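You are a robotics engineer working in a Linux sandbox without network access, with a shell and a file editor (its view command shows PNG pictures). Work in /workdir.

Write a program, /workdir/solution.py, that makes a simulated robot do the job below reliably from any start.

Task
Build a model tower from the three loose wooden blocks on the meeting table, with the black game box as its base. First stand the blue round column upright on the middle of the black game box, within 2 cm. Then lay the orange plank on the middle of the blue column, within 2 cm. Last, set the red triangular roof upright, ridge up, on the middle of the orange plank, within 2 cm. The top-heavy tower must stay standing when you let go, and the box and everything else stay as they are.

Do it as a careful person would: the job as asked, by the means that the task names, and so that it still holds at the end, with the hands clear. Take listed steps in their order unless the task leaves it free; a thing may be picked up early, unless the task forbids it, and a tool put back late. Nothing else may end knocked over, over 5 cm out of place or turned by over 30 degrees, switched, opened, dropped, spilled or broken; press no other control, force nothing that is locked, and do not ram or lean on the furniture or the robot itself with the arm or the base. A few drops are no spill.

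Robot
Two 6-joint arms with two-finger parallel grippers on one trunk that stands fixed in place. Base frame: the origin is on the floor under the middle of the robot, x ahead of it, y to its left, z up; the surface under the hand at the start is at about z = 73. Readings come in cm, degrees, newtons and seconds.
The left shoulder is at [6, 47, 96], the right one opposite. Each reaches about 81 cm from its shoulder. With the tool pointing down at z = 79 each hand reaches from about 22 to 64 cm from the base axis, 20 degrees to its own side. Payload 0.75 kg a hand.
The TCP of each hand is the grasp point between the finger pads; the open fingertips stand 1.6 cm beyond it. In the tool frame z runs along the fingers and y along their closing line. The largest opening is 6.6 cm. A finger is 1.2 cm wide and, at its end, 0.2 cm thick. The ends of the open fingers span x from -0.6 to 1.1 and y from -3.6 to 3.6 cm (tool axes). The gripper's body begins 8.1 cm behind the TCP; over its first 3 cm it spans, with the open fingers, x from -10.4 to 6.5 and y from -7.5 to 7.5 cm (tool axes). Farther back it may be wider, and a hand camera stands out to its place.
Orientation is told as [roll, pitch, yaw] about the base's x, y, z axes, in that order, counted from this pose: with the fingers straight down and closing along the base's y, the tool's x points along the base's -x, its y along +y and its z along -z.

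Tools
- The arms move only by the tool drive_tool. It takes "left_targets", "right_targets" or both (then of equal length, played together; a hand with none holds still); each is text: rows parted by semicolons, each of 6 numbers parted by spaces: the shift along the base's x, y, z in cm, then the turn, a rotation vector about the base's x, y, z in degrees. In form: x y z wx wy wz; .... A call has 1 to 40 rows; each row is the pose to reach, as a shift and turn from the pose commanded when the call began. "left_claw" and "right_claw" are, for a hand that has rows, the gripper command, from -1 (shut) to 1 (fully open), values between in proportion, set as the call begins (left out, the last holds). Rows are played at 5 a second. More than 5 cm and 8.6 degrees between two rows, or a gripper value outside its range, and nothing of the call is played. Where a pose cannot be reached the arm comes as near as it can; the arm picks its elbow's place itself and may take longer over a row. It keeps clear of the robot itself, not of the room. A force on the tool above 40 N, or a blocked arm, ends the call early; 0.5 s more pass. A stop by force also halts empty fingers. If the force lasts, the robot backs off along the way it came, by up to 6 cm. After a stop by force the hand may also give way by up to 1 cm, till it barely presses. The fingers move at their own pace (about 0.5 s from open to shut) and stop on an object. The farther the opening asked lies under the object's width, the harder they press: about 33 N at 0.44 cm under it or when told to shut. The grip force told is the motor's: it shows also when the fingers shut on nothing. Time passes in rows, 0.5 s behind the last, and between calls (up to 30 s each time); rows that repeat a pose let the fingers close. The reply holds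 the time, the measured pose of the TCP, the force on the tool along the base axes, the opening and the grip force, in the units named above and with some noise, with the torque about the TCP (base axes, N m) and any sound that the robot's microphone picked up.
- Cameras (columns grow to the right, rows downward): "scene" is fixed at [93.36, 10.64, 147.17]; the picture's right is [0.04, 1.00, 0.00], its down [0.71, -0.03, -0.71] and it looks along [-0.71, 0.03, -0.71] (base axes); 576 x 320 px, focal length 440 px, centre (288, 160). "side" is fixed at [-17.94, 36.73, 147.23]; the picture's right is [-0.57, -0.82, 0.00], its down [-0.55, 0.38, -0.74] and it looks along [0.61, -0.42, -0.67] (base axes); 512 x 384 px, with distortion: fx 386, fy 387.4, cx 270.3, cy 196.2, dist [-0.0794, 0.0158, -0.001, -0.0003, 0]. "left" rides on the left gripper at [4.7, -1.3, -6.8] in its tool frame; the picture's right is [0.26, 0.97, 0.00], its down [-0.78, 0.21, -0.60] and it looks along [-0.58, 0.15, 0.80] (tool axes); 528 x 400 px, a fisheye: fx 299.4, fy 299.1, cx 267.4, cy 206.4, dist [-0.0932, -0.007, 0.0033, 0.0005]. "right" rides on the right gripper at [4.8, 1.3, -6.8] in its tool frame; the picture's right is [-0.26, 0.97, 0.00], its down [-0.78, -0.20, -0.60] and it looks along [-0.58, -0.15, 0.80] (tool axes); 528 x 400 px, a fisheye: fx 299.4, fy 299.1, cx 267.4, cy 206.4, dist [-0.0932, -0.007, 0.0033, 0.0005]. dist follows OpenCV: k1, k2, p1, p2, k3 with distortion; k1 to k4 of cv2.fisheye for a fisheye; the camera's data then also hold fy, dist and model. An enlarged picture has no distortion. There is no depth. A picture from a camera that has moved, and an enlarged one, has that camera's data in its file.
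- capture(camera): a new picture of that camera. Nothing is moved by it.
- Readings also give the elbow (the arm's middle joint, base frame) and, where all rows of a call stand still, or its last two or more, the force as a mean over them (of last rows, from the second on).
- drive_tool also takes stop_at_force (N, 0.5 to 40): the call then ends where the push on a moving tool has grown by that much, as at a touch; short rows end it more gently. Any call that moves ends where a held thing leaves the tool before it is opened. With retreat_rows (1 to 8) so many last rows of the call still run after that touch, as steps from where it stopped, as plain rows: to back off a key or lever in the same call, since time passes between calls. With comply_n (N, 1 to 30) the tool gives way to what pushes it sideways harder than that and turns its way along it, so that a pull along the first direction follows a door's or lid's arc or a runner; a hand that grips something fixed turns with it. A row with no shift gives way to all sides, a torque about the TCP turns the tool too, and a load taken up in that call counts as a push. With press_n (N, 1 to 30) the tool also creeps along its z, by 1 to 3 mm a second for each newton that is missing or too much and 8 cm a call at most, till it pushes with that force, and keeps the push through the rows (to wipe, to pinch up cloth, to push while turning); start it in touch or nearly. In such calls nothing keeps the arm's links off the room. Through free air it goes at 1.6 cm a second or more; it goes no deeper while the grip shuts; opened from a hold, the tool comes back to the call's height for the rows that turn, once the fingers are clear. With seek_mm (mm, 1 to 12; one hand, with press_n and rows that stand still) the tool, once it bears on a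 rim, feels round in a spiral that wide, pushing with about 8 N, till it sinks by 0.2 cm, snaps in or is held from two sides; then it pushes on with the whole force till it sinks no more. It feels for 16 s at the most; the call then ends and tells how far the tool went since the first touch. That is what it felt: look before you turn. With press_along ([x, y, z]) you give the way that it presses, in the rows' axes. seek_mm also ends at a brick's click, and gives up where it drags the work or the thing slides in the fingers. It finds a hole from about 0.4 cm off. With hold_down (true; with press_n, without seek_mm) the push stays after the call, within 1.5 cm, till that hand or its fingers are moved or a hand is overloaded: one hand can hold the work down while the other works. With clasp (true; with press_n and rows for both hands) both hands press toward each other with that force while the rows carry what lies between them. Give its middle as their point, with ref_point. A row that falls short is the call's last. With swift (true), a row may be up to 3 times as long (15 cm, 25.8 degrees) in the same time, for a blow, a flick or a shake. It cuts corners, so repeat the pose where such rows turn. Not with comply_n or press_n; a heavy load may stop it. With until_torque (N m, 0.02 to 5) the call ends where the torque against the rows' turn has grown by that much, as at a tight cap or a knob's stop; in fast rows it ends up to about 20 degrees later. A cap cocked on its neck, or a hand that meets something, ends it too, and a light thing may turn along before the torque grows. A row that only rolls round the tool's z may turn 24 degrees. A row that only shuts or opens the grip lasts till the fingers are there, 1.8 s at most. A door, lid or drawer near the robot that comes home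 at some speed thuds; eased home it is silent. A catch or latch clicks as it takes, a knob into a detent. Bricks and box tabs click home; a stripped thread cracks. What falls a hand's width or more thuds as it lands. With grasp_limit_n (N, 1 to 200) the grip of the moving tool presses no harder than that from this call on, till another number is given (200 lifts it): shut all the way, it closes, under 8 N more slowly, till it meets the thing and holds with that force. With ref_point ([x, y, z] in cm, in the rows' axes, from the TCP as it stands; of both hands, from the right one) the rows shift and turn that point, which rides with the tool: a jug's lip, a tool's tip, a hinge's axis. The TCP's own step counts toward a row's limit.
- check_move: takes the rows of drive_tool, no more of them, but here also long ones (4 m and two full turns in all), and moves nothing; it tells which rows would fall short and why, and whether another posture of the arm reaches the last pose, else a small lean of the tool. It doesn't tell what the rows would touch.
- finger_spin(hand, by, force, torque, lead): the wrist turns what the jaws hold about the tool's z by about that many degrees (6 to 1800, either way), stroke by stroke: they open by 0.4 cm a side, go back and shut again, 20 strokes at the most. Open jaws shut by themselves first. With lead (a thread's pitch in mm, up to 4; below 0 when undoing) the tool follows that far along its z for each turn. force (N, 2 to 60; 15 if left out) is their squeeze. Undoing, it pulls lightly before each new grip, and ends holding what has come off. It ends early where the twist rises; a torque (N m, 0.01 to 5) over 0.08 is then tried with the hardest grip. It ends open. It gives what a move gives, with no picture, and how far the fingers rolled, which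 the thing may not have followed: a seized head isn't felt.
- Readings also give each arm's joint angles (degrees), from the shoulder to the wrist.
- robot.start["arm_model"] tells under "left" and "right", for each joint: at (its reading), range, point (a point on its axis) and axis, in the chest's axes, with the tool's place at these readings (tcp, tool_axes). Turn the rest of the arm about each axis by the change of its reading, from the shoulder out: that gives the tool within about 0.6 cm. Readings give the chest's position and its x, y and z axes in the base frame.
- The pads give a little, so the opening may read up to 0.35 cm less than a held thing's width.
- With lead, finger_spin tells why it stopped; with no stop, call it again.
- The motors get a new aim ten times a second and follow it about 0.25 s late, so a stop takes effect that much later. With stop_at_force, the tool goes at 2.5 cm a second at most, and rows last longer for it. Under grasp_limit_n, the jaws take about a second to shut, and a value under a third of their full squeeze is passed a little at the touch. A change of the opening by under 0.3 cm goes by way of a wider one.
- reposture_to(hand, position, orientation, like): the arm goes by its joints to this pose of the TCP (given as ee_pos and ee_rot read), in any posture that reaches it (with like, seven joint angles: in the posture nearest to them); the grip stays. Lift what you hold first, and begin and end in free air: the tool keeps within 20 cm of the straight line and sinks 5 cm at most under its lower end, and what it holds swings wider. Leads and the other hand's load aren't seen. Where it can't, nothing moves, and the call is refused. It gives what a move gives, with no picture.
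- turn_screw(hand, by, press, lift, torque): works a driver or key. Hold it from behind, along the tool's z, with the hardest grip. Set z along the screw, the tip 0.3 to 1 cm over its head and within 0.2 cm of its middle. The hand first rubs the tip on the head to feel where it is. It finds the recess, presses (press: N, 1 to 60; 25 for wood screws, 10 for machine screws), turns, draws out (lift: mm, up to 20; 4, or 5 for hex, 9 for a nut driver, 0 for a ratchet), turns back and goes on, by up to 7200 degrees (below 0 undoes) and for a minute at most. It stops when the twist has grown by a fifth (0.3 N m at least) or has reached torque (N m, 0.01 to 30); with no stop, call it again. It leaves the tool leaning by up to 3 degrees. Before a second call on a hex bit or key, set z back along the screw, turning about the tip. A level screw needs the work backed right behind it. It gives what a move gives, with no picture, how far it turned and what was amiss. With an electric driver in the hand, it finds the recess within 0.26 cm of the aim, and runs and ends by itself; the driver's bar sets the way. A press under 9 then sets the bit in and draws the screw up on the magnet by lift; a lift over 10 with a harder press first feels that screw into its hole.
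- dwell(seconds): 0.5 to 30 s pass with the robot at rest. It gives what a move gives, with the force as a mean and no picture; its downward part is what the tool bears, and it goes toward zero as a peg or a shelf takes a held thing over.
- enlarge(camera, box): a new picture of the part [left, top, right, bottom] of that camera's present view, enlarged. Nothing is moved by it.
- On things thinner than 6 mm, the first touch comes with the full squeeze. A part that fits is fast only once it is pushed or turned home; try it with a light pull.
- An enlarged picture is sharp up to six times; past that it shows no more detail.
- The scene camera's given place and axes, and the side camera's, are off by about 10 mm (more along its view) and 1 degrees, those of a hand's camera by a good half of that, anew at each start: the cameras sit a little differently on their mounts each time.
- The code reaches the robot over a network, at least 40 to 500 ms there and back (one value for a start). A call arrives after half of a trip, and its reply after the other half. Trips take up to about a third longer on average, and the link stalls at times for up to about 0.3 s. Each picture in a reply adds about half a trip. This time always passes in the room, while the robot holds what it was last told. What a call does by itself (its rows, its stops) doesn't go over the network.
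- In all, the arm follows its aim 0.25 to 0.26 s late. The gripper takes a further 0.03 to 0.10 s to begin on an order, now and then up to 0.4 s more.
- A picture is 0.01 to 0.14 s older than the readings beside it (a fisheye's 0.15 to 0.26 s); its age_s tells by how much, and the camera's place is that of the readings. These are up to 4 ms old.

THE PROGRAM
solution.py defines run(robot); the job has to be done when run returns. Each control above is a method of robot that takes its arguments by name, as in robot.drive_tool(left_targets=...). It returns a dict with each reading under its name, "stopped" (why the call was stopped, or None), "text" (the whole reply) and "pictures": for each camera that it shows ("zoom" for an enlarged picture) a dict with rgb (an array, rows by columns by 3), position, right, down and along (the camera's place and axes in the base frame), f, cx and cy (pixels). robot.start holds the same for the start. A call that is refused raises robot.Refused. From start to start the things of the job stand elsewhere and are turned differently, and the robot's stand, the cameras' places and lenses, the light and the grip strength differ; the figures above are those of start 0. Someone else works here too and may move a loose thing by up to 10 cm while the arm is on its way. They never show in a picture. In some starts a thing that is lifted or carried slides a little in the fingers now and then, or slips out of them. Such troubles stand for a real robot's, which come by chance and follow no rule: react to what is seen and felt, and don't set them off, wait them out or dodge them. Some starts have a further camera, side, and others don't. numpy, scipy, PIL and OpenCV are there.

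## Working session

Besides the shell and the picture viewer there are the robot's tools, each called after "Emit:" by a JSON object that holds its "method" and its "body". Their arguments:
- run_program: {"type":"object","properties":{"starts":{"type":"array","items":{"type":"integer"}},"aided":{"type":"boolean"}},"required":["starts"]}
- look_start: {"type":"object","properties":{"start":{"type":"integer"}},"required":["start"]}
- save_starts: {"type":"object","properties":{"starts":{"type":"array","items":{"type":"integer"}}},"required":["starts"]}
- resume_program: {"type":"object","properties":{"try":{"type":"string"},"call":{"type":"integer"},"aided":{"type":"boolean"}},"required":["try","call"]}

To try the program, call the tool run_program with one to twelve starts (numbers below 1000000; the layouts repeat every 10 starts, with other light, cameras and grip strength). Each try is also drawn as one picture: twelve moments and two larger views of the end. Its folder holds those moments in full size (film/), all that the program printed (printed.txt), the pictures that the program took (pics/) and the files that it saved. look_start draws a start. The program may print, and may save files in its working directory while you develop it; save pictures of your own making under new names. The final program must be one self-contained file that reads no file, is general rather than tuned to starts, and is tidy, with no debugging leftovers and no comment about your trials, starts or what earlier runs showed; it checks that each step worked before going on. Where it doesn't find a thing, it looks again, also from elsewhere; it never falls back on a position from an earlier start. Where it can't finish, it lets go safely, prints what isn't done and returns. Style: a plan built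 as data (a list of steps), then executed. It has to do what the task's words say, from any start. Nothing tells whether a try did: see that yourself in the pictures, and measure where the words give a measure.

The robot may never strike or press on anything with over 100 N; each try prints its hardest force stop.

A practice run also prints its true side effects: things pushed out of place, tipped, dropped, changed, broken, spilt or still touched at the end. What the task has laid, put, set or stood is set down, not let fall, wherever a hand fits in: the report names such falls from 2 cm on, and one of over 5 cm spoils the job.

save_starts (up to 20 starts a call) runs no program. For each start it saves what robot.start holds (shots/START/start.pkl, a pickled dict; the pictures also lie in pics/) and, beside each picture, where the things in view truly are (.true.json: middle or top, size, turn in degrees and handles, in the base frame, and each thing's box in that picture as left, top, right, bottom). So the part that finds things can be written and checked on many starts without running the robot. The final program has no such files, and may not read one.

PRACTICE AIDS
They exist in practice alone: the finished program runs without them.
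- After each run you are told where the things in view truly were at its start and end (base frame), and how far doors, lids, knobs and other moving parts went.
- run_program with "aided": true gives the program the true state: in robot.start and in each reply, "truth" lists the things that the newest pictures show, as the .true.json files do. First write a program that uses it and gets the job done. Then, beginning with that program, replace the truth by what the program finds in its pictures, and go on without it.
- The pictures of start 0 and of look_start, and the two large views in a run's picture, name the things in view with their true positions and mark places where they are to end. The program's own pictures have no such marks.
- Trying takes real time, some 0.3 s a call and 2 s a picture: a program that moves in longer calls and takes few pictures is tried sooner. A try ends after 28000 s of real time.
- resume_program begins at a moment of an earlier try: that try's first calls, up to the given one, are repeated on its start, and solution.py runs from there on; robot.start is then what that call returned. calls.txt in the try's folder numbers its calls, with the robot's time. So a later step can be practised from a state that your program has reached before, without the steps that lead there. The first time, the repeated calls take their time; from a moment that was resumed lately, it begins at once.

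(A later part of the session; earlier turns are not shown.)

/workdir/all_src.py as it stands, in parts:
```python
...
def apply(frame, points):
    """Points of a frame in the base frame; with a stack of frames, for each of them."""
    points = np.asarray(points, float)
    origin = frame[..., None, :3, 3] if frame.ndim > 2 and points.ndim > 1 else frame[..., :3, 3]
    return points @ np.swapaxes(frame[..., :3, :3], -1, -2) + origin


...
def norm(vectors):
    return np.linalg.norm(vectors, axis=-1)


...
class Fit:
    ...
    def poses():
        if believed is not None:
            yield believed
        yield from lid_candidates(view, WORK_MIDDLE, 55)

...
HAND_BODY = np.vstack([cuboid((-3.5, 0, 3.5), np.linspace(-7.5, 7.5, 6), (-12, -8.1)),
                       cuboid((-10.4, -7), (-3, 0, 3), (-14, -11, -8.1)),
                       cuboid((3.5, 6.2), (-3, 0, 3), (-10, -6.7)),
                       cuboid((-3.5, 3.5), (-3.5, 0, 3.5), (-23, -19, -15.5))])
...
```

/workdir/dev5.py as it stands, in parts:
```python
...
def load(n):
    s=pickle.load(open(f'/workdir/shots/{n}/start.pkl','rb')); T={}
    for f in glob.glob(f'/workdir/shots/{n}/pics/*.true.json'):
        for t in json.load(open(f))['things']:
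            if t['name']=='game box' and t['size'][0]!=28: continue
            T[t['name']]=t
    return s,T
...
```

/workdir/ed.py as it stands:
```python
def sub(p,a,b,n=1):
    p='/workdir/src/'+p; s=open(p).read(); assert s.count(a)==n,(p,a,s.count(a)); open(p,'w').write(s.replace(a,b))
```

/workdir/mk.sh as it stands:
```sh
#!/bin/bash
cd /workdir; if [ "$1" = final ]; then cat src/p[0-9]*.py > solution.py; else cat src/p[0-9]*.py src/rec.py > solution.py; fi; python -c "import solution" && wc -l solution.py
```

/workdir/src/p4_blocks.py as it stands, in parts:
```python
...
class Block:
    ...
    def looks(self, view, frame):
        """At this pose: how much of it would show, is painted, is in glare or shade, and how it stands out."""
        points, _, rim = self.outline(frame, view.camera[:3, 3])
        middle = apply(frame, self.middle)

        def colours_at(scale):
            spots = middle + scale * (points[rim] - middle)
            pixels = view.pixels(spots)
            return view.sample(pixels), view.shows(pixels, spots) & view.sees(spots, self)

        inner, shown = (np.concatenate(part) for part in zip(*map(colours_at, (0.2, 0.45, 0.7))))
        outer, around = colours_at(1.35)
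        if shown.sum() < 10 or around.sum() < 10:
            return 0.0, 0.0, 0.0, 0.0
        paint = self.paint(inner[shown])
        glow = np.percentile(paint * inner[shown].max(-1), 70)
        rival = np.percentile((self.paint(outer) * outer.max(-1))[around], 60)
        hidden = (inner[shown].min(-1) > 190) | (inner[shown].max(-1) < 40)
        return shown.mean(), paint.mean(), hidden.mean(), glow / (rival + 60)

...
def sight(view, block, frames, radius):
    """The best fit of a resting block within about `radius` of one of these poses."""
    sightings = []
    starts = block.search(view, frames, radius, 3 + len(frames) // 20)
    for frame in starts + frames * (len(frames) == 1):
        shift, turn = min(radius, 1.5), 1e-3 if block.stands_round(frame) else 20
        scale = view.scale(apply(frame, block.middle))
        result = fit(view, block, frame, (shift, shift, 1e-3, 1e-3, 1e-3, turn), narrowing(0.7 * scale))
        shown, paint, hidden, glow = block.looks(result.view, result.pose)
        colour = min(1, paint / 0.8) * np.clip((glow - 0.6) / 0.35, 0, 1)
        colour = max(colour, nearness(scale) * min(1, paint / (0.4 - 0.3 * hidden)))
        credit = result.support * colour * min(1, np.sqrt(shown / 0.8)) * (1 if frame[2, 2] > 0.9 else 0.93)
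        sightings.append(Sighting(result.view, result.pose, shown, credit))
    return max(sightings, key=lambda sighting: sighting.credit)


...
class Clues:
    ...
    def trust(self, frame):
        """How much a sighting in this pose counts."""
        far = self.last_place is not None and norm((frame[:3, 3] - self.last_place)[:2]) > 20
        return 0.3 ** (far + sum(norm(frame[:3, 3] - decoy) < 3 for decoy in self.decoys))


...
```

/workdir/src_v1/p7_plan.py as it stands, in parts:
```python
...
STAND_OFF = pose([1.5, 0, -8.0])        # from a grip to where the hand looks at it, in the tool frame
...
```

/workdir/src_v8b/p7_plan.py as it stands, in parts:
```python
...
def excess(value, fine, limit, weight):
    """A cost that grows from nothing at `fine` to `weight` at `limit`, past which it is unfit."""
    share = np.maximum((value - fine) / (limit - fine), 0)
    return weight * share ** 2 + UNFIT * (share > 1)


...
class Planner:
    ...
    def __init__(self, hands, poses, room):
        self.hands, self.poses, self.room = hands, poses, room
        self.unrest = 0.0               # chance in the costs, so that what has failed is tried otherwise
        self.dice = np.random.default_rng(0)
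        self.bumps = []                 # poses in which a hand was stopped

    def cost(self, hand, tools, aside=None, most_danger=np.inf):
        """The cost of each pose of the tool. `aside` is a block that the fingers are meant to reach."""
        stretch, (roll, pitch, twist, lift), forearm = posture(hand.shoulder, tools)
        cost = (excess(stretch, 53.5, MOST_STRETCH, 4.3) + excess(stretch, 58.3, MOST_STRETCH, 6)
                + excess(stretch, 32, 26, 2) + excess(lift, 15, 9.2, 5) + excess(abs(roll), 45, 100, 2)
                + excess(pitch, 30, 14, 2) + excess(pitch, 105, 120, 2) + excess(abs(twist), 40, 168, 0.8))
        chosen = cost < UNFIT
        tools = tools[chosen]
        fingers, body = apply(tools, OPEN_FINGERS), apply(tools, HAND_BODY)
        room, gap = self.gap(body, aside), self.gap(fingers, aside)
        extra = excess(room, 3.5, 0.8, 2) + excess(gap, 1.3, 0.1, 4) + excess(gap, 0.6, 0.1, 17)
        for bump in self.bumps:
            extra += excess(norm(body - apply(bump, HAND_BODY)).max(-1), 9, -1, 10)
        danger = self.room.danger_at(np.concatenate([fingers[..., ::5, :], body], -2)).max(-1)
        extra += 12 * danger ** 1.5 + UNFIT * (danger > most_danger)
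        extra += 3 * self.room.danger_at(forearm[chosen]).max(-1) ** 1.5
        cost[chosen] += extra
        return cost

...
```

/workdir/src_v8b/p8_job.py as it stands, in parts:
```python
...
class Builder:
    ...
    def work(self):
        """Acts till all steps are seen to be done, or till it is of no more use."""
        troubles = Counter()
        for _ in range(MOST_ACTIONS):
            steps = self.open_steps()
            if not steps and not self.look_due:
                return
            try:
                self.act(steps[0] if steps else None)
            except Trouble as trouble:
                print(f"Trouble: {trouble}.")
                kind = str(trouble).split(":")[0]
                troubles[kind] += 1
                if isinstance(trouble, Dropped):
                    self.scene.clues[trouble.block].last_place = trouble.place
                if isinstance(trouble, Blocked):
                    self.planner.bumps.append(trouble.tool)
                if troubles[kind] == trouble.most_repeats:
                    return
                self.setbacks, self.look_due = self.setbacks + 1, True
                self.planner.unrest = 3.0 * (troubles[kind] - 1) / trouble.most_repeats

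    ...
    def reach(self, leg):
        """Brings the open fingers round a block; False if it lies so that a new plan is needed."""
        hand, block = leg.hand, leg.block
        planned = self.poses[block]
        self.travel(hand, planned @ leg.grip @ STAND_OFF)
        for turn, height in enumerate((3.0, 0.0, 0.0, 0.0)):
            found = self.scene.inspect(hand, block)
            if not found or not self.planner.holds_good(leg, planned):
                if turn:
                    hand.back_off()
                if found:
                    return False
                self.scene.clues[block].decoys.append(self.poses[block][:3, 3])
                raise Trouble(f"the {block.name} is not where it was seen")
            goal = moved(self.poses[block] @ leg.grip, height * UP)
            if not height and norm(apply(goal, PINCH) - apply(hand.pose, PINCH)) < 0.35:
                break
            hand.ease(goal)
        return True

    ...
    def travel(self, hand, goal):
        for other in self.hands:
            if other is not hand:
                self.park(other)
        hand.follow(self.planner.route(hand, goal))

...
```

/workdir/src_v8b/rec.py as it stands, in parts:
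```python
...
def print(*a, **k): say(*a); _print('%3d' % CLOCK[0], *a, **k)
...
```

```bash
cd /workdir; cat > t_insp2s.py <<'E'
import pickle, numpy as np
rows=pickle.load(open('/tmp/insp0.pkl','rb'))+pickle.load(open('/tmp/insp1.pkl','rb'))
for kind in ('pos','neg'):
    for name in ('blue column','orange plank','red roof'):
        r=[x for x in rows if x[0]==kind and x[3]==name]; a=np.array([x[4:6] for x in r])
        print(kind,name,len(r),'mean',a.mean(0).round(2),'>=.45',(a>=.45).sum(0),'p10',np.percentile(a,10,axis=0).round(2),'max',a.max(0).round(2))
for x in sorted(rows):
    if x[0]=='pos' and (min(x[4:6])<.55 or x[6]>.2) or x[0]=='neg' and max(x[4:6])>.35: print(*x[:4],np.round(x[4:],2))
E
python t_insp2s.py
```

```text
pos blue column 224 mean [0.76 0.8 ] >=.45 [196 200] p10 [0.12 0.33] max [1. 1.]
pos orange plank 167 mean [0.9 0.9] >=.45 [165 165] p10 [0.82 0.82] max [1. 1.]
pos red roof 113 mean [0.91 0.91] >=.45 [113 113] p10 [0.81 0.81] max [1. 1.]
neg blue column 190 mean [0.06 0.06] >=.45 [2 2] p10 [0. 0.] max [0.78 0.79]
neg orange plank 165 mean [0.26 0.26] >=.45 [16 17] p10 [0.1 0.1] max [0.67 0.67]
neg red roof 112 mean [0.03 0.03] >=.45 [3 3] p10 [0. 0.] max [0.66 0.66]
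neg 014_start12 23 blue column [0.36 0.35 4.62]
neg 014_start12 142 orange plank [0.54 0.54 4.87]
neg 014_start12 179 orange plank [0.39 0.39 5.85]
neg 014_start12 224 orange plank [0.54 0.54 5.87]
neg 014_start12 227 orange plank [0.54 0.54 5.75]
neg 014_start21 53 orange plank [0.55 0.55 4.75]
neg 014_start69 181 orange plank [0.39 0.4  7.93]
neg 014_start73 63 orange plank [0.39 0.39 5.37]
neg 014_start73 104 red roof [0.66 0.66 1.07]
neg 014_start73 126 red roof [0.45 0.45 1.07]
neg 014_start74 39 blue column [0.57 0.57 2.06]
neg 014_start76 70 orange plank [0.46 0.46 3.66]
neg 014_start76 81 orange plank [0.6  0.6  5.27]
neg 014_start76 111 orange plank [0.36 0.36 9.3 ]
neg 014_start77 43 blue column [0.42 0.41 3.25]
neg 014_start78 69 orange plank [0.64 0.64 6.33]
neg 024_start91 41 blue column [0.44 0.44 6.91]
neg 024_start91 55 orange plank [0.35 0.35 9.49]
neg 024_start91 60 orange plank [0.41 0.41 5.08]
neg 024_start92 24 blue column [0.4  0.28 7.22]
neg 024_start92 85 orange plank [0.67 0.67 9.24]
neg 024_start92 132 orange plank [0.36 0.47 4.86]
neg 024_start92 162 orange plank [ 0.42  0.42 15.15]
neg 024_start93 69 orange plank [0.42 0.42 6.17]
neg 024_start94 60 orange plank [0.65 0.65 3.72]
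neg 024_start94 65 orange plank [0.5  0.5  6.61]
neg 024_start95 71 orange plank [0.47 0.47 6.86]
neg 024_start95 74 orange plank [0.52 0.52 4.23]
neg 024_start95 132 orange plank [0.47 0.47 8.56]
neg 024_start96 56 orange plank [0.4  0.4  5.42]
neg 024_start96 64 orange plank [0.38 0.38 8.15]
neg 024_start97 62 orange plank [ 0.37  0.37 11.84]
neg 024_start97 70 orange plank [0.41 0.41 6.59]
neg 024_start98 70 orange plank [0.67 0.67 3.44]
neg 029_start133 42 blue column [0.41 0.41 2.16]
neg 029_start133 63 orange plank [0.5  0.5  5.74]
neg 029_start133 131 orange plank [0.43 0.43 5.  ]
neg 029_start133 146 orange plank [0.38 0.37 5.99]
neg 029_start133 227 orange plank [ 0.42  0.42 10.19]
neg 030_start122 66 orange plank [0.38 0.38 4.58]
neg 030_start122 80 orange plank [0.37 0.37 6.3 ]
neg 030_start130 181 orange plank [0.39 0.18 6.65]
neg 030_start133 22 blue column [0.37 0.41 3.17]
neg 030_start133 111 red roof [0.5  0.5  1.84]
neg 030_start137 61 orange plank [ 0.36  0.36 11.51]
neg 030_start137 136 red roof [0.35 0.35 2.35]
neg 040_start142 167 orange plank [0.48 0.48 5.07]
neg 040_start22 98 blue column [0.78 0.79 0.12]
pos 014_start69 15 blue column [0. 0. 0.]
pos 014_start74 14 blue column [0.   0.   1.46]
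pos 014_start76 4 blue column [0.15 0.15 0.  ]
pos 014_start77 15 blue column [0. 0. 0.]
pos 024_start90 14 blue column [0.   0.   0.06]
pos 024_start92 50 orange plank [0.2 0.2 0. ]
pos 024_start99 14 blue column [0.   0.   1.15]
pos 030_start122 46 orange plank [0.24 0.24 0.  ]
pos 040_start142 16 blue column [0.   0.05 0.33]
pos 040_start142 27 blue column [0.48 0.48 0.  ]
pos 040_start152 26 blue column [0.01 0.08 0.04]
pos 040_start152 59 blue column [0.01 0.02 0.75]
pos 040_start152 91 blue column [0.01 0.11 0.03]
pos 040_start152 120 blue column [0.02 0.14 0.04]
pos 040_start152 153 blue column [0.01 0.01 0.76]
pos 040_start152 185 blue column [0.16 0.82 0.01]
pos 040_start152 215 blue column [0.01 0.02 0.76]
pos 040_start2 15 blue column [0.45 0.64 0.  ]
pos 040_start2 37 blue column [0.47 0.61 0.02]
pos 040_start2 47 blue column [0.03 0.05 0.8 ]
pos 040_start2 69 blue column [0.5  0.68 0.02]
pos 040_start2 77 blue column [0.03 0.05 0.53]
pos 040_start2 107 blue column [0.04 0.3  0.68]
pos 040_start2 129 blue column [0.43 0.62 0.  ]
pos 040_start2 159 blue column [0.05 0.19 0.59]
pos 040_start2 181 blue column [0.44 0.7  0.03]
pos 040_start22 23 blue column [0.03 0.22 0.01]
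pos 040_start22 56 blue column [0.11 0.32 1.43]
pos 040_start22 87 blue column [0.03 0.24 0.03]
pos 040_start22 117 blue column [0.04 0.31 0.01]
pos 040_start22 147 blue column [0.04 0.25 0.01]
pos 040_start22 182 blue column [0.05 0.36 0.03]
pos 040_start22 213 blue column [0.03 0.2  0.02]
```

```bash
cd /workdir; cat > /tmp/e.py <<'E'
from ed import sub
sub('p4_blocks.py','''how much of it would show, is painted, is in glare or shade, and how it stands out."""''','''how much of it would show, is painted, is glaring or dark, and how it stands out."""''')
sub('p4_blocks.py','''min(1, paint / (0.4 - 0.3 * hidden)))''','''min(1, (paint + 0.07 * hidden) / (0.4 - 0.3 * hidden)))''')
sub('p7_plan.py','''        self.bumps = []                 # poses in which a hand was stopped
''','''        self.shunned = []               # poses in which a hand was stopped, or could not make a block out
''')
sub('p7_plan.py','''        for bump in self.bumps:
            extra += excess(norm(body - apply(bump, HAND_BODY)).max(-1), 9, -1, 10)
''','''        for tool in self.shunned:
            extra += excess(norm(body - apply(tool, HAND_BODY)).max(-1), 9, -1, 10)
''')
sub('p8_job.py','self.planner.bumps.append','self.planner.shunned.append')
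sub('p8_job.py','''        planned = self.poses[block]
        self.travel(hand, planned @ leg.grip @ STAND_OFF)''','''        planned, clues = self.poses[block], self.scene.clues[block]
        self.travel(hand, planned @ leg.grip @ STAND_OFF)''')
sub('p8_job.py','''                self.scene.clues[block].decoys.append(self.poses[block][:3, 3])
''','''                if clues.trust(planned) < 1:
                    self.planner.shunned.append(planned @ leg.grip)
                clues.decoys.append(self.poses[block][:3, 3])
''')
E
PYTHONPATH=. python /tmp/e.py; awk 'length>110' src/p*.py; export OMP_NUM_THREADS=1; (python t_insp2.py 0 & python t_insp2.py 1; wait); python t_insp2s.py | grep -v "^neg 0.*plank"
```

```text
pos blue column 224 mean [0.76 0.84] >=.45 [196 217] p10 [0.12 0.67] max [1. 1.]
pos orange plank 167 mean [0.9 0.9] >=.45 [165 165] p10 [0.82 0.82] max [1. 1.]
pos red roof 113 mean [0.91 0.91] >=.45 [113 113] p10 [0.81 0.81] max [1. 1.]
neg blue column 190 mean [0.06 0.07] >=.45 [2 2] p10 [0. 0.] max [0.78 0.79]
neg orange plank 165 mean [0.26 0.26] >=.45 [16 17] p10 [0.1 0.1] max [0.67 0.67]
neg red roof 112 mean [0.03 0.04] >=.45 [3 3] p10 [0. 0.] max [0.66 0.66]
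neg 014_start12 23 blue column [0.36 0.35 4.62]
neg 014_start73 104 red roof [0.66 0.66 1.07]
neg 014_start73 126 red roof [0.45 0.45 1.07]
neg 014_start74 39 blue column [0.57 0.57 2.06]
neg 014_start77 43 blue column [0.42 0.41 3.25]
neg 024_start91 41 blue column [0.44 0.44 6.91]
neg 024_start92 24 blue column [0.4  0.28 7.22]
neg 029_start133 42 blue column [0.41 0.41 2.16]
neg 030_start133 22 blue column [0.37 0.41 3.17]
neg 030_start133 111 red roof [0.5  0.5  1.84]
neg 030_start137 136 red roof [0.35 0.35 2.35]
neg 040_start22 98 blue column [0.78 0.79 0.12]
pos 014_start69 15 blue column [0. 0. 0.]
pos 014_start74 14 blue column [0.   0.   1.46]
pos 014_start76 4 blue column [0.15 0.15 0.  ]
pos 014_start77 15 blue column [0. 0. 0.]
pos 024_start90 14 blue column [0.   0.   0.06]
pos 024_start92 50 orange plank [0.2 0.2 0. ]
pos 024_start99 14 blue column [0.   0.   3.36]
pos 030_start122 46 orange plank [0.24 0.24 0.  ]
pos 040_start142 16 blue column [0.   0.11 0.33]
pos 040_start142 27 blue column [0.48 0.48 0.  ]
pos 040_start152 26 blue column [0.01 0.73 0.04]
pos 040_start152 59 blue column [0.01 0.67 0.75]
pos 040_start152 91 blue column [0.01 0.69 0.03]
pos 040_start152 120 blue column [0.02 0.69 0.04]
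pos 040_start152 153 blue column [0.01 0.64 0.76]
pos 040_start152 185 blue column [0.16 0.95 0.01]
pos 040_start152 215 blue column [0.01 0.66 0.76]
pos 040_start2 15 blue column [0.45 0.67 0.  ]
pos 040_start2 37 blue column [0.47 0.62 0.02]
pos 040_start2 47 blue column [0.03 0.69 0.8 ]
pos 040_start2 69 blue column [0.5  0.68 0.02]
pos 040_start2 77 blue column [0.03 0.57 0.73]
pos 040_start2 107 blue column [0.04 0.86 0.68]
pos 040_start2 129 blue column [0.43 0.64 0.  ]
pos 040_start2 159 blue column [0.05 0.49 0.59]
pos 040_start2 181 blue column [0.44 0.7  0.03]
pos 040_start22 23 blue column [0.03 0.8  0.01]
pos 040_start22 56 blue column [0.11 0.88 1.43]
pos 040_start22 87 blue column [0.03 0.85 0.03]
pos 040_start22 117 blue column [0.04 0.86 0.01]
pos 040_start22 147 blue column [0.04 0.76 0.01]
pos 040_start22 182 blue column [0.05 0.89 0.03]
pos 040_start22 213 blue column [0.03 0.75 0.02]
```

```bash
cd /workdir; ./mk.sh
```

```text
1908 solution.py
```

Emit:
{"method": "run_program", "body": {"starts": [2,22,152,162]}}

```text
start 2: the program ran to its end; ended at 310 s after 206 calls; force stops 0; side effects: none; picture: runs/041_start2/film.png
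truly, at the start (base frame, cm): toy column middle [52.5, 4.0, 75.5], turned -135.0 degrees; game box middle [49.5, -12.0, 75.0], turned 132.0 degrees; toy plank middle [55.2, 13.2, 74.0], turned -135.0 degrees; toy roof middle [28.8, -15.8, 74.7], turned -135.0 degrees
truly, at the end (base frame, cm): toy column middle [49.6, -12.1, 79.5], turned -92.0 degrees; game box middle [49.5, -12.0, 75.0], turned 132.0 degrees; toy plank middle [49.8, -12.1, 83.0], turned 82.0 degrees; toy roof middle [49.8, -12.0, 85.7], turned 80.0 degrees; torn carton front flap middle [51.2, 58.0, 96.6], turned to 100.0 degrees (shut 0.0, open 130.0)
truly, parts that move: torn carton front flap turns from 0 (shut) to 130 (open) degrees: 100 at the start, 100 to 100 on the way, 100 at the end

start 22: the program ran to its end; ended at 305 s after 212 calls; force stops 1, the hardest at 40 N; side effects: none; picture: runs/041_start22/film.png
truly, at the start (base frame, cm): toy column middle [52.5, 4.0, 75.5], turned -135.0 degrees; game box middle [49.5, -12.0, 75.0], turned 132.0 degrees; toy plank middle [55.2, 13.2, 74.0], turned -135.0 degrees; toy roof middle [28.8, -15.8, 74.7], turned -135.0 degrees; torn carton front flap middle [51.2, 58.0, 96.6], turned to 100.0 degrees (shut 0.0, open 130.0)
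truly, at the end (base frame, cm): toy column middle [49.6, -12.1, 79.5], turned -94.0 degrees; game box middle [49.5, -12.0, 75.0], turned 132.0 degrees; toy plank middle [49.3, -12.2, 83.0], turned 82.0 degrees; toy roof middle [49.4, -12.2, 85.7], turned 82.0 degrees; torn carton front flap middle [51.2, 58.0, 96.6], turned to 100.0 degrees (shut 0.0, open 130.0)
truly, parts that move: torn carton front flap turns from 0 (shut) to 130 (open) degrees: 100 at the start, 100 to 100 on the way, 100 at the end
 50 Trouble: the left arm was stopped: stopped in row 3 (left hand): the force on the tool passed its limit at 40 N (the readings are from after the stop); the commanded pose is now the measured one.

start 152: the program ran to its end; ended at 280 s after 204 calls; force stops 1, the hardest at 40 N; side effects: none; picture: runs/041_start152/film.png
truly, at the start (base frame, cm): toy column middle [52.5, 4.0, 75.5], turned -135.0 degrees; game box middle [49.5, -12.0, 75.0], turned 132.0 degrees; toy plank middle [55.2, 13.2, 74.0], turned -135.0 degrees; toy roof middle [28.8, -15.8, 74.7], turned -135.0 degrees
truly, at the end (base frame, cm): toy column middle [49.5, -12.2, 79.5], turned -93.0 degrees; game box middle [49.5, -12.0, 75.0], turned 132.0 degrees; toy plank middle [49.4, -12.3, 83.0], turned 82.0 degrees; toy roof middle [49.3, -12.2, 85.7], turned 81.0 degrees; torn carton front flap middle [51.2, 58.0, 96.6], turned to 100.0 degrees (shut 0.0, open 130.0)
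truly, parts that move: torn carton front flap turns from 0 (shut) to 130 (open) degrees: 100 at the start, 100 to 100 on the way, 100 at the end
 52 Trouble: the left arm was stopped: stopped in row 3 (left hand): the force on the tool passed its limit at 40 N (the readings are from after the stop); the commanded pose is now the measured one.

start 162: the program ran to its end; ended at 379 s after 288 calls; force stops 0; side effects: none; picture: runs/041_start162/film.png
truly, at the start (base frame, cm): toy column middle [52.5, 4.0, 75.5], turned -135.0 degrees; game box middle [49.5, -12.0, 75.0], turned 132.0 degrees; toy plank middle [55.2, 13.2, 74.0], turned -135.0 degrees; toy roof middle [28.8, -15.8, 74.7], turned -135.0 degrees; torn carton front flap middle [51.2, 58.0, 96.6], turned to 100.0 degrees (shut 0.0, open 130.0)
truly, at the end (base frame, cm): toy column middle [49.6, -12.3, 79.5], turned 109.0 degrees; game box middle [49.5, -12.0, 75.0], turned 132.0 degrees; toy plank middle [49.5, -12.2, 83.0], turned 71.0 degrees; toy roof middle [49.3, -12.3, 85.7], turned 82.0 degrees; torn carton front flap middle [51.2, 58.0, 96.6], turned to 100.0 degrees (shut 0.0, open 130.0)
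truly, parts that move: torn carton front flap turns from 0 (shut) to 130 (open) degrees: 100 at the start, 100 to 100 on the way, 100 at the end
 71 Trouble: the blue column is not where it was seen.
```

```bash
cd /workdir; sed -n 1,32p runs/041_start22/dbg.txt | cut -c1-220; echo; sed -n 1,28p runs/041_start152/dbg.txt | cut -c1-220; echo; sed -n 1,50p runs/041_start162/dbg.txt | cut -c1-220; cat t_calls.py
```

```text
  0 survey {'me box': ([49.5, -11.3, 77.0], 133, 0), 'd roof': ([28.8, -15.0, 73.0], 44, 0), ' plank': ([55.0, 13.9, 73.0], 45, 0), 'column': ([52.4, 4.8, 73.0], 0, 0)} cpu 25
  0 LEG carry blue column left cost 6.5 along 0 skew 0 [52.4  4.8 75.7] yaw -100 lean 45 d 56.5 q [-52.  58.  97.  16.] 
  0   route r worst 0.0 top 101
  1   route l worst 0.7 top 96
  4    look l lid 250/283 250/283 265/283. roll 0.7 off [0.7 0.1 0.4] [-4.2 -0.4  1.1] sd 0.59 
  4      inspect blue column True credit 0.84 shown 1.00 pinch [1.69 7.65 9.44] 
 13      eased, miss [-0.07  0.06  0.02  0.1  -0.47  0.02]
 15    look l lid 206/232 206/232 220/234. roll 0.4 off [0.7 0.5 0.7] [-4.1 -0.4  1.1] sd 0.47 
 15      inspect blue column True credit 0.85 shown 1.00 pinch [0.25 0.2  5.93] 
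 21      eased, miss [0.05 0.14 0.07 0.28 0.03 0.21]
 25    look l lid 40/98 39/97 71/167...................... roll 0.7 off [0.7 0.6 0.9] [-3.9 -0.3  0.9] sd 0.51 
 25      inspect blue column True credit 0.71 shown 1.00 pinch [ 0.   -0.05  2.61] 
 26    shut 3.4
 28    look l lid  roll 0.8 off [0.7 0.6 0.9] [-3.8 -0.3  1. ] sd 0.49 load [0.69, 0.66] max 0.76 of 76 w 3.40 mid [0.39 0.01 1.17] 
 28   place [ 49.5 -11.3  79.6] yaw -57 lean 45 d 58.1 q [-8. 28. 11. 15.]
 28   route l worst 2.5 top 84
 31    look l lid 96/99 96/99 98/99. roll -1.1 off [0.4 1.2 0.6] [-1.6 -0.4 -0.4] sd 0.21 load [0.72, 0.71] max 0.86 of 76 w 3.40 mid [0.42 0.02 1.05] 
 37      eased, miss [ 0.02  0.06  0.08 -0.1  -0.24  0.22]
 39    look l lid 83/85 83/85 83/84. roll -1.0 off [0.4 1.3 0.6] [-1.7 -0.3 -0.6] sd 0.11 load [0.86, 0.85] max 0.86 of 2 w 3.40 mid [0.42 0.01 1.08] 
 42      eased, miss [ 0.08 -0.01  0.33 -0.17 -0.09 -0.19]
 44    look l lid 78/83 78/83 79/83. roll -1.1 off [0.4 1.3 0.6] [-1.7 -0.3 -0.6] sd 0.09 load [0.85, 0.83] max 0.85 of 76 w 3.40 mid [0.42 0.01 1.11] 
 48    touch_down True gap 0.23 moved [ 0.02 -0.1  -0.17 -0.2  -0.21 -0.04]
 50 Trouble: the left arm was stopped: stopped in row 3 (left hand): the force on the tool passed its limit at 40 N (the readings are from after the stop); the commanded pose is now the measured one.
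 50   route l worst 10.1 top 101
 58 survey {'me box': ([49.5, -11.3, 77.0], 133, 0), 'd roof': ([28.8, -15.0, 73.0], 44, 0), ' plank': ([55.0, 13.9, 73.0], 45, 0), 'column': ([49.4, -11.3, 77.0], -67, 0)} cpu 40
 58 LEG carry orange plank left cost 8.2 along 0 skew 0 [55.  13.9 74.1] yaw 45 lean 23 d 58.3 q [ 24.  72. -94.  14.] RELAY [33.  3.]
 58   route l worst 2.7 top 104
 61    look l lid  roll 1.4 off [-0.2  0.6 -0.1] [-2.7  2.8  0.2] sd 0.68 
 61      inspect orange plank True credit 0.90 shown 1.00 pinch [-4.26  0.26  9.89] 
 69      eased, miss [ 0.17 -0.31  0.45 -0.53 -0.92  0.  ]
 71    look l lid  roll 1.2 off [-0.2  0.6 -0.2] [-2.8  2.6  0. ] sd 0.62 
 71      inspect orange plank True credit 0.90 shown 1.00 pinch [0.17 0.53 3.54] 

  0 survey {'me box': ([49.4, -11.7, 77.0], 132, 0), ' plank': ([55.0, 13.7, 73.0], 45, 0), 'column': ([52.2, 4.6, 73.0], 0, 0)} cpu 26
  0 LEG carry blue column left cost 6.7 along 0 skew 0 [52.2  4.6 75.7] yaw -100 lean 45 d 56.4 q [-52.  58.  97.  16.] 
  0   route r worst 0.0 top 101
  1   route l worst 0.6 top 100
  4    look l lid 265/307 265/307 283/305. roll 0.6 off [0.5 0.2 0.6] [-3.9 -1.2  2. ] sd 0.47 
  4      inspect blue column True credit 0.72 shown 1.00 pinch [ 1.48  7.44 10.  ] 
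 13      eased, miss [-0.12  0.06  0.06  0.21  0.19 -0.01]
 15    look l lid 200/228 198/228 206/228. roll 0.2 off [0.5 0.4 0.8] [-3.9 -1.1  1.7] sd 0.43 
 15      inspect blue column True credit 0.97 shown 1.00 pinch [0.23 0.13 5.79] 
 19      eased, miss [ 0.36  0.07  0.45 -0.02 -0.52 -0.18]
 23    look l lid 27/82 27/82 33/82...................... roll 0.4 off [0.5 0.5 0.9] [-3.6 -1.   1.7] sd 0.49 
 23      inspect blue column True credit 0.68 shown 1.00 pinch [-0.26 -0.08  2.24] 
 24      eased, miss [ 0.22  0.13  0.38  0.07 -0.24  0.09]
 28    look l lid 28/80 29/80 30/79...................... roll 0.5 off [0.5 0.4 0.9] [-3.6 -1.1  1.7] sd 0.53 
 28      inspect blue column True credit 0.68 shown 1.00 pinch [-0.24 -0.08  2.32] 
 29      eased, miss [ 0.22  0.02  0.38 -0.07 -0.35  0.1 ]
 30    shut 3.42
 32    look l lid  roll 0.6 off [0.5 0.4 0.9] [-3.6 -1.1  1.8] sd 0.51 load [0.93, 0.93] max 0.93 of 2 w 3.42 mid [0.23 0.   0.99] 
 32   place [ 49.4 -11.7  79.3] yaw -58 lean 45 d 58.3 q [-8. 28. 10. 14.]
 32   route l worst 2.5 top 83
 35    look l lid 107/114 107/114 107/114. roll -1.1 off [0.3 0.8 0.6] [-1.8 -0.6 -0.4] sd 0.18 load [0.98, 0.98] max 0.98 of 2 w 3.42 mid [0.23 0.01 1.02] 
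 39      eased, miss [ 0.1   0.04  0.14 -0.34 -0.24  0.23]
 41    look l lid 92/94 92/94 91/94. roll -1.1 off [0.4 0.9 0.6] [-1.5 -0.7 -0.2] sd 0.10 load [0.97, 0.98] max 0.98 of 2 w 3.42 mid [0.22 0.02 1.09] 
 44      eased, miss [-0.    0.01  0.11 -0.25 -0.16 -0.06]
 46    look l lid 87/89 87/89 87/89. roll -1.1 off [0.4 0.9 0.6] [-1.4 -0.6 -0.2] sd 0.09 load [0.98, 0.98] max 0.98 of 2 w 3.42 mid [0.21 0.02 1.1 ] 
 50    touch_down True gap 0.47 moved [ 0.04 -0.15 -0.44 -0.4   0.02 -0.11]
 52 Trouble: the left arm was stopped: stopped in row 3 (left hand): the force on the tool passed its limit at 40 N (the readings are from after the stop); the commanded pose is now the measured one.
 52   route l worst 1.1 top 101

  0 survey {'me box': ([49.9, -11.8, 77.0], 133, 0), 'd roof': ([29.1, -15.7, 73.0], 44, 0), ' plank': ([55.2, 13.4, 73.0], 45, 0), 'column': ([52.7, 4.5, 73.0], 0, 0)} cpu 24
  0 LEG carry blue column left cost 7.4 along 0 skew 0 [52.7  4.5 75.7] yaw -100 lean 37 d 57.5 q [-41.  60.  87.  15.] RELAY [30. -3.]
  0   route r worst 0.0 top 101
  1   route l worst 0.6 top 95
  4    look l lid 264/285 264/285 272/286. roll 0.2 off [ 0.5 -0.1  0.4] [-4.1 -0.9  1.2] sd 0.49 
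  4      inspect blue column True credit 0.84 shown 1.00 pinch [ 1.72  7.03 10.09] 
 16      eased, miss [0.16 0.14 0.16 0.2  0.04 0.43]
 18    look l lid 224/238 224/238 226/238. roll 0.0 off [0.6 0.1 0.6] [-3.9 -0.7  1. ] sd 0.40 
 18      inspect blue column True credit 0.85 shown 1.00 pinch [ 0.14 -0.02  5.76] 
 22      eased, miss [-0.    0.11 -0.07  0.3   0.16  0.22]
 26    look l lid 89/173 89/173 95/176................ roll 0.3 off [0.7 0.2 0.8] [-3.6 -0.6  0.9] sd 0.47 
 26      inspect blue column True credit 0.83 shown 1.00 pinch [ 0.15 -0.02  2.63] 
 27    shut 3.41
 31    look l lid 43/85 43/85 42/85...................... roll 0.3 off [0.7 0.2 0.8] [-3.6 -0.5  0.9] sd 0.47 load [0.81, 0.79] max 0.82 of 76 w 3.41 mid [0.37 0.01 1.14] 
 31   place [30.  -3.  75.5] yaw -120 lean 38 d 49.6 q [-51.  47. 103.  31.]
 31   route l worst 1.0 top 80
 34    look l lid 22/27 22/27 26/28. roll 0.6 off [0.3 0.1 0.7] [-3.3  1.   0.8] sd 0.64 load [0.93, 0.93] max 0.93 of 2 w 3.41 mid [0.36 0.   1.13] 
 40      eased, miss [ 0.1  -0.09  0.39 -0.47 -0.18 -0.11]
 42    look l lid 17/18 17/18 17/18. roll 0.5 off [0.2 0.  0.7] [-3.3  1.   0.6] sd 0.66 load [0.93, 0.93] max 0.93 of 2 w 3.41 mid [0.36 0.01 1.12] 
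 46      eased, miss [ 0.05 -0.01  0.18 -0.23 -0.11 -0.01]
 48    look l lid 16/16 16/16 16/17. roll 0.6 off [0.2 0.  0.7] [-3.3  1.   0.6] sd 0.67 load [0.93, 0.93] max 0.93 of 2 w 3.41 mid [0.37 0.   1.12] 
 52    touch_down True gap 0.41 moved [ 0.04 -0.1  -0.38 -0.32 -0.17  0.23]
 56    look l lid 117/120 117/120 118/120. roll -0.1 off [ 0.8 -0.2  0.9] [-3.4 -0.4  1.7] sd 0.26 
 56      inspect blue column True credit 0.92 shown 1.00 pinch [-6.03 -1.93  8.45] 
 56   PUT [inf, inf, inf]
 56 LEG carry blue column right cost 0.1 along 0 skew 0 [30.7 -3.3 75.6] yaw 110 lean 15 d 47.0 q [ 18.  44. -67.  39.] 
 56   route l worst 0.2 top 101
 57   route r worst 0.0 top 103
 60    look r lid 131/133 131/133 131/133. roll 1.5 off [ 0.1  0.3 -0. ] [ 0.4 -1.  -0.3] sd 0.26 
 60      inspect blue column True credit 0.79 shown 1.00 pinch [ 2.41  2.92 12.32] 
 68      eased, miss [-0.01  0.04 -0.    0.06  0.3   0.06]
 70    look r lid 39/41 39/41 39/41. roll 1.5 off [-0.   0.5  0.1] [ 0.5 -0.9 -0.3] sd 0.24 
 70      inspect blue column False credit 0.00 shown 1.00 pinch [-0.61 -0.81  5.58] 
 71 Trouble: the blue column is not where it was seen.
 71   route r worst 0.0 top 101
 78 survey {'me box': ([49.9, -11.8, 77.0], 133, 0), 'd roof': ([29.1, -15.7, 73.0], 44, 0), ' plank': ([55.2, 13.4, 73.0], 45, 0), 'column': ([23.7, -5.3, 73.0], 0, 0)} cpu 42
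 78 LEG carry blue column right cost 0.4 along 0 skew 0 [23.7 -5.3 75.6] yaw 180 lean 15 d 47.5 q [  15.   60. -127.   38.] 
 78   route r worst 0.4 top 103
 81    look r lid  roll 2.0 off [ 0.2  0.4 -0.1] [ 0.6 -1.4 -0.1] sd 0.67 
 81      inspect blue column True credit 0.95 shown 1.00 pinch [ 3.08 -0.59 12.61] 
 89      eased, miss [-0.03 -0.01 -0.05  0.06 -0.02 -0.31]
 91    look r lid  roll 1.9 off [0.2 0.3 0.1] [ 0.6 -1.1 -0.2] sd 0.62 
 91      inspect blue column True credit 0.97 shown 1.00 pinch [-0.16  0.07  5.64] 
 98      eased, miss [-0.05  0.08  0.29  0.19  0.12  0.09]
100    look r lid  roll 2.0 off [0.1 0.4 0.1] [ 0.5 -1.2 -0.1] sd 0.58 
100      inspect blue column True credit 1.00 shown 1.00 pinch [-0.03 -0.08  2.28] 
101    shut 3.42
103    look r lid  roll 2.1 off [0.1 0.4 0.1] [ 0.3 -1.2 -0.1] sd 0.53 load [0.95, 1.0] max 1.00 of 2 w 3.42 mid [0.31 0.   0.88] 
103   place [ 49.9 -11.8  79.3] yaw 82 lean 15 d 52.8 q [ 14.  55. -55.  33.]
103   route r worst 0.4 top 83
from dev import *
def show(run,a,b,side):
    calls=[e for e in log_of(run) if e[0]=='call']
    for i,e in enumerate(calls,1):
        if a<=i<=b and e[1]!='capture':
            r=e[3]; rows=e[2].get(side+'_targets','').split(';')
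            print(i,e[1][:5],len(rows),rows[-1][:45],e[2].get(side+'_claw',''),'|',r['clock'],r[side+'_ee_pos'],r[side+'_ee_rot'],r[side+'_ft_force'],r[side+'_grip_width'],r['stopped'], [l for l in r['text'].split('\n') if not l.startswith(('left','right','chest','clock'))])
if __name__=='__main__': show(sys.argv[1],int(sys.argv[2]),int(sys.argv[3]),sys.argv[4])
```

```bash
cd /workdir; cat > /tmp/c.py <<'E'
from dev import *
def show(run,a,b,side):
    calls=[e for e in pickle.load(open(f'runs/{run}/log.pkl','rb')) if e[0]=='call']
    for i,e in enumerate(calls,1):
        if a<=i<=b and e[1]!='capture':
            r=e[3]; rows=e[2].get(side+'_targets','').split(';')
            print(i,e[1][:5],len(rows),rows if i in (50,52) else rows[-1][:45],e[2].get(side+'_claw',''),'|',r['clock'],r[side+'_ee_pos'],r[side+'_ee_rot'],r[side+'_ft_force'],r[side+'_wrist_torque'],r[side+'_grip_width'],r[side+'_joint angles'],r[side+'_elbow'],r['stopped'])
show(sys.argv[1],int(sys.argv[2]),int(sys.argv[3]),sys.argv[4])
E
PYTHONPATH=. python /tmp/c.py 041_start22 40 52 left; echo; PYTHONPATH=. python /tmp/c.py 041_start152 44 54 left; echo;  grep -n "place\|touch_down" runs/041_start2/dbg.txt | head -3;  PYTHONPATH=. python /tmp/c.py 041_start2 44 58 left
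```

```text
15: 27   place [ 49.5 -11.7  79.5] yaw -57 lean 44 d 58.7 q [-6. 31.  9. 13.]
22: 43    touch_down True gap 0.39 moved [-0.06 -0.01 -0.32  0.03  0.13 -0.09]
38: 69   place [30.   5.8 73.9] yaw -90 lean 21 d 41.6 q [-29.  25.  60.  43.]Traceback (most recent call last):
  File "/tmp/c.py", line 1, in <module>
    from dev import *
  File "/workdir/dev.py", line 3, in <module>
    exec(compile(src,'/workdir/all_src.py','exec')); open('/workdir/all_src.py','w').write(src)
    ~~~~^^^^^^^^^^^^^^^^^^^^^^^^^^^^^^^^^^^^^^^^^^^
  File "/workdir/all_src.py", line 15, in <module>
    import cv2
ModuleNotFoundError: No module named 'cv2'
Traceback (most recent call last):
  File "/tmp/c.py", line 1, in <module>
    from dev import *
  File "/workdir/dev.py", line 3, in <module>
    exec(compile(src,'/workdir/all_src.py','exec')); open('/workdir/all_src.py','w').write(src)
    ~~~~^^^^^^^^^^^^^^^^^^^^^^^^^^^^^^^^^^^^^^^^^^^
  File "/workdir/all_src.py", line 15, in <module>
    import cv2
ModuleNotFoundError: No module named 'cv2'
Traceback (most recent call last):
  File "/tmp/c.py", line 1, in <module>
    from dev import *
  File "/workdir/dev.py", line 3, in <module>
    exec(compile(src,'/workdir/all_src.py','exec')); open('/workdir/all_src.py','w').write(src)
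    ~~~~^^^^^^^^^^^^^^^^^^^^^^^^^^^^^^^^^^^^^^^^^^^
  File "/workdir/all_src.py", line 15, in <module>
    import cv2
ModuleNotFoundError: No module named 'cv2'
```

```bash
cd /workdir; cp /tmp/c.py t_c.py; python t_c.py 041_start22 40 52 left; echo; python t_c.py 041_start152 44 54 left; echo; python t_c.py 041_start2 40 48 left
```

```text
40 drive 1 -0.068 -0.052 -0.850 0.043 -0.174 0.203  | 78.2 [48.83, -12.23, 81.0] [1.8, -42.1, -59.3] [0.6, 1.1, 5.7] [0.35, 0.27, -0.05] 3.4 [53.6, 69.3, 0.0, 30.6, 3.3, 38.1, -6.9] [23.9, 22.69, 100.98] None
41 drive 1 -0.014 0.069 -0.446 0.211 -0.079 0.212  | 79.1 [48.82, -12.18, 80.38] [2.2, -42.1, -59.1] [-14.5, 20.3, 3.5] [-0.36, -0.17, 0.0] 3.4 [53.7, 69.6, 0.0, 31.3, 2.3, 37.0, -5.9] [23.92, 22.71, 100.91] None
42 drive 1 0.002 0.034 0.180 0.055 0.166 -0.244  | 80.0 [48.77, -12.12, 80.26] [2.2, -41.9, -59.1] [-17.7, 25.0, 2.4] [-0.36, -0.19, 0.02] 3.4 [53.7, 69.7, 0.0, 31.3, 2.3, 37.2, -5.8] [23.91, 22.7, 100.8] None
43 dwell 1   | 81.1 [48.77, -12.13, 80.27] [2.2, -41.9, -59.1] [-16.3, 23.2, 3.4] [-0.33, -0.22, 0.02] 3.4 [53.7, 69.7, 0.0, 31.2, 2.3, 37.2, -5.8] [23.9, 22.6, 100.82] None
45 drive 1 -0.000 -0.000 -0.200 0.000 0.000 0.000  | 83.8 [48.75, -12.14, 80.26] [2.2, -41.9, -59.1] [-4.1, 7.7, 4.4] [0.11, 0.18, -0.03] 3.4 [53.8, 69.7, 0.0, 31.2, 2.3, 37.2, -5.9] [23.9, 22.6, 100.82] None
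46 drive 1 -0.000 -0.000 -0.200 0.000 0.000 0.000  | 84.6 [48.75, -12.16, 80.25] [2.2, -41.9, -59.1] [-2.7, 5.3, 5.0] [0.34, 0.36, -0.04] 3.4 [53.8, 69.7, 0.0, 31.2, 2.3, 37.1, -5.9] [23.9, 22.6, 100.82] None
47 drive 1 -0.000 -0.000 -0.200 0.000 0.000 0.000  | 85.5 [48.77, -12.16, 80.12] [2.2, -42.0, -59.1] [-6.0, 9.7, 6.3] [0.32, 0.29, -0.05] 3.4 [53.8, 69.9, 0.0, 31.2, 2.3, 37.0, -5.9] [23.91, 22.61, 100.7] None
48 drive 1 -0.000 -0.000 -0.200 0.000 0.000 0.000  | 86.3 [48.8, -12.21, 80.11] [2.3, -42.2, -59.2] [1.9, -1.8, 6.7] [0.36, 0.23, -0.02] 3.4 [53.8, 69.9, 0.0, 31.4, 2.3, 36.6, -5.8] [23.91, 22.61, 100.7] None
49 drive 4  0.000 0.000 0.000 0.000 0.000 0.000 1 | 88.4 [48.78, -12.2, 80.09] [2.2, -42.1, -59.2] [-13.0, 17.5, 0.5] [-0.34, -0.23, 0.02] 6.6 [53.8, 70.0, 0.0, 31.1, 2.3, 36.9, -5.8] [23.91, 22.61, 100.7] None
50 drive 5 ['-0.210 0.252 2.012 0.046 0.124 -0.039', ' -1.002 1.580 3.326 0.027 0.348 -0.213', ' -1.885 3.011 4.480 0.009 0.549 -0.369', ' -2.767 4.441 5.633 -0.009 0.749 -0.525', ' -3.649 5.871 6.787 -0.027 0.951 -0.682']  | 89.7 [47.79, -11.04, 79.56] [1.8, -39.6, -59.4] [-20.1, 27.6, 3.8] [-0.36, -0.21, 0.0] 6.6 [53.7, 65.9, 0.0, 39.2, 3.1, 35.3, -6.9] [23.59, 23.0, 102.81] stopped in row 3 (left hand): the force on the tool passed its limit at 40 N (the readings are from after the stop); the commanded pose is now the measured one
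51 drive 24  -22.765 45.646 23.284 34.238 21.802 4.661  | 95.7 [25.47, 33.92, 103.46] [2.1, 0.2, -54.8] [8.6, -6.8, 2.5] [-0.29, -0.25, 0.03] 6.6 [35.7, -23.7, 0.0, 118.4, -2.1, 84.9, -19.0] [0.6, 50.9, 125.91] None
52 drive 1 ['-0.232 2.272 0.884 1.416 1.144 0.194']  | 96.5 [25.03, 36.28, 104.23] [1.7, 2.3, -54.5] [5.0, -5.0, -1.5] [-0.3, -0.3, 0.03] 6.6 [31.6, -25.7, 0.0, 118.4, -2.4, 88.7, -22.9] [-0.52, 51.0, 125.6] None

44 drive 1 -0.010 -0.004 0.161 -0.170 -0.026 -0.094  | 73.9 [48.71, -12.04, 80.34] [0.8, -41.9, -58.4] [-22.5, 29.1, 2.6] [-0.36, -0.26, 0.01] 3.42 [53.4, 69.1, 0.0, 32.3, 4.2, 36.9, -7.1] [24.0, 22.8, 101.1] None
45 dwell 1   | 75.0 [48.72, -12.05, 80.36] [0.8, -41.9, -58.4] [-19.2, 27.4, 3.0] [-0.33, -0.2, 0.04] 3.42 [53.4, 69.1, 0.0, 32.2, 4.2, 36.9, -7.1] [24.0, 22.8, 101.1] None
47 drive 1 -0.000 -0.000 -0.373 0.000 0.000 0.000  | 76.2 [48.71, -12.0, 80.13] [0.8, -41.7, -58.3] [-13.0, 18.3, 4.6] [0.22, 0.22, -0.04] 3.42 [53.4, 69.3, 0.0, 32.2, 4.1, 36.9, -7.0] [24.01, 22.8, 100.99] None
48 drive 1 -0.000 -0.000 -0.200 0.000 0.000 0.000  | 77.0 [48.74, -12.03, 80.16] [0.8, -41.9, -58.3] [-7.6, 11.0, 5.0] [0.39, 0.3, -0.06] 3.42 [53.4, 69.3, 0.0, 32.2, 4.1, 36.7, -7.0] [24.01, 22.8, 100.99] None
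49 drive 1 -0.000 -0.000 -0.200 0.000 0.000 0.000  | 77.8 [48.72, -12.0, 79.89] [0.8, -41.7, -58.3] [-20.1, 25.9, 6.5] [0.33, 0.26, -0.04] 3.42 [53.4, 69.6, 0.0, 32.1, 4.1, 36.8, -7.0] [24.0, 22.81, 100.91] None
50 drive 1 ['-0.000 -0.000 -0.200 0.000 0.000 0.000']  | 78.8 [48.76, -12.18, 79.92] [0.5, -42.2, -58.3] [-0.9, -0.8, 4.3] [0.45, 0.22, -0.01] 3.42 [53.4, 69.9, 0.0, 31.6, 4.6, 36.5, -7.3] [24.01, 22.72, 100.7] None
51 drive 4  0.000 0.000 0.000 0.000 0.000 0.000 1 | 80.8 [48.76, -12.26, 79.96] [0.3, -42.4, -58.2] [-1.3, 2.0, 0.3] [0.0, 0.04, -0.02] 6.61 [53.4, 70.0, 0.0, 31.5, 4.9, 36.3, -7.5] [24.01, 22.72, 100.7] None
52 drive 5 ['-0.244 0.303 1.984 0.004 0.073 -0.025', ' -1.117 1.609 3.271 -0.030 0.428 -0.213', ' -2.066 3.004 4.403 -0.060 0.741 -0.379', ' -3.015 4.399 5.535 -0.090 1.054 -0.545', ' -3.964 5.794 6.667 -0.120 1.368 -0.711']  | 81.9 [47.99, -11.17, 79.38] [0.3, -40.3, -58.2] [-20.3, 28.0, 3.6] [-0.34, -0.2, 0.02] 6.61 [53.4, 66.5, 0.0, 38.7, 5.1, 34.7, -7.9] [23.8, 23.0, 102.5] stopped in row 3 (left hand): the force on the tool passed its limit at 40 N (the readings are from after the stop); the commanded pose is now the measured one
53 drive 24  -22.240 46.247 23.583 34.294 21.771 2.899  | 87.8 [26.21, 34.3, 103.64] [0.5, -0.4, -55.2] [10.0, -8.2, 4.1] [-0.32, -0.33, 0.02] 6.61 [32.4, -23.0, 0.0, 117.5, -0.4, 85.0, -22.8] [0.71, 50.31, 125.88] None
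54 drive 1 -0.988 2.060 0.819 1.609 1.159 0.131  | 88.5 [25.17, 36.53, 104.49] [0.6, 1.4, -55.3] [11.0, -7.9, 5.0] [-0.29, -0.32, -0.01] 6.61 [29.7, -25.9, 0.0, 118.1, -1.2, 88.9, -25.6] [-0.7, 50.79, 125.61] None

40 dwell 1   | 80.2 [48.66, -12.08, 81.08] [0.9, -44.1, -58.6] [2.9, -4.8, 4.6] [0.2, 0.01, -0.02] 3.41 [53.4, 66.3, 0.0, 37.5, 5.1, 32.3, -8.1] [23.79, 23.01, 102.59] None
42 drive 1 -0.000 -0.000 -0.291 0.000 0.000 0.000  | 81.6 [48.61, -12.04, 80.76] [0.8, -43.8, -58.6] [-3.5, 5.2, 5.8] [0.39, 0.23, -0.02] 3.41 [53.4, 66.6, 0.0, 37.5, 5.1, 32.3, -8.1] [23.81, 23.0, 102.51] None
43 drive 1 -0.000 -0.000 -0.200 0.000 0.000 0.000  | 82.5 [48.61, -12.08, 80.76] [0.8, -44.0, -58.6] [-0.4, 2.9, 6.7] [0.36, 0.34, -0.1] 3.41 [53.4, 66.6, 0.0, 37.5, 5.1, 32.1, -8.1] [23.81, 23.0, 102.51] None
44 drive 4  0.000 0.000 0.000 0.000 0.000 0.000 1 | 84.7 [48.6, -12.08, 80.74] [0.8, -43.9, -58.6] [-13.8, 16.7, 0.7] [-0.33, -0.21, 0.07] 6.6 [53.4, 66.7, 0.0, 37.4, 5.1, 32.3, -8.1] [23.79, 22.98, 102.4] None
45 drive 5  -3.663 6.171 6.885 0.031 1.164 -0.526  | 86.4 [44.6, -6.0, 84.81] [-0.4, -41.2, -58.7] [14.2, -20.6, -5.3] [0.39, 0.2, -0.12] 6.6 [52.6, 45.2, 0.0, 70.6, 11.1, 23.6, -14.8] [21.49, 26.8, 112.89] None
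46 dwell 1   | 87.6 [44.55, -5.89, 84.82] [-0.6, -41.1, -58.4] [16.0, -20.1, -5.4] [0.34, 0.31, -0.1] 6.6 [52.6, 45.0, 0.0, 71.0, 11.1, 23.5, -14.7] [21.43, 26.79, 112.98] None
48 drive 14  5.917 16.473 -3.303 6.383 21.421 90.684  | 118.4 [50.51, 10.3, 84.22] [2.3, -24.2, 31.4] [-20.6, 21.8, -0.3] [-0.21, -0.24, -0.22] 6.6 [47.7, 51.9, 0.0, 52.4, -25.1, 74.8, 86.1] [24.39, 26.81, 109.81] None
```

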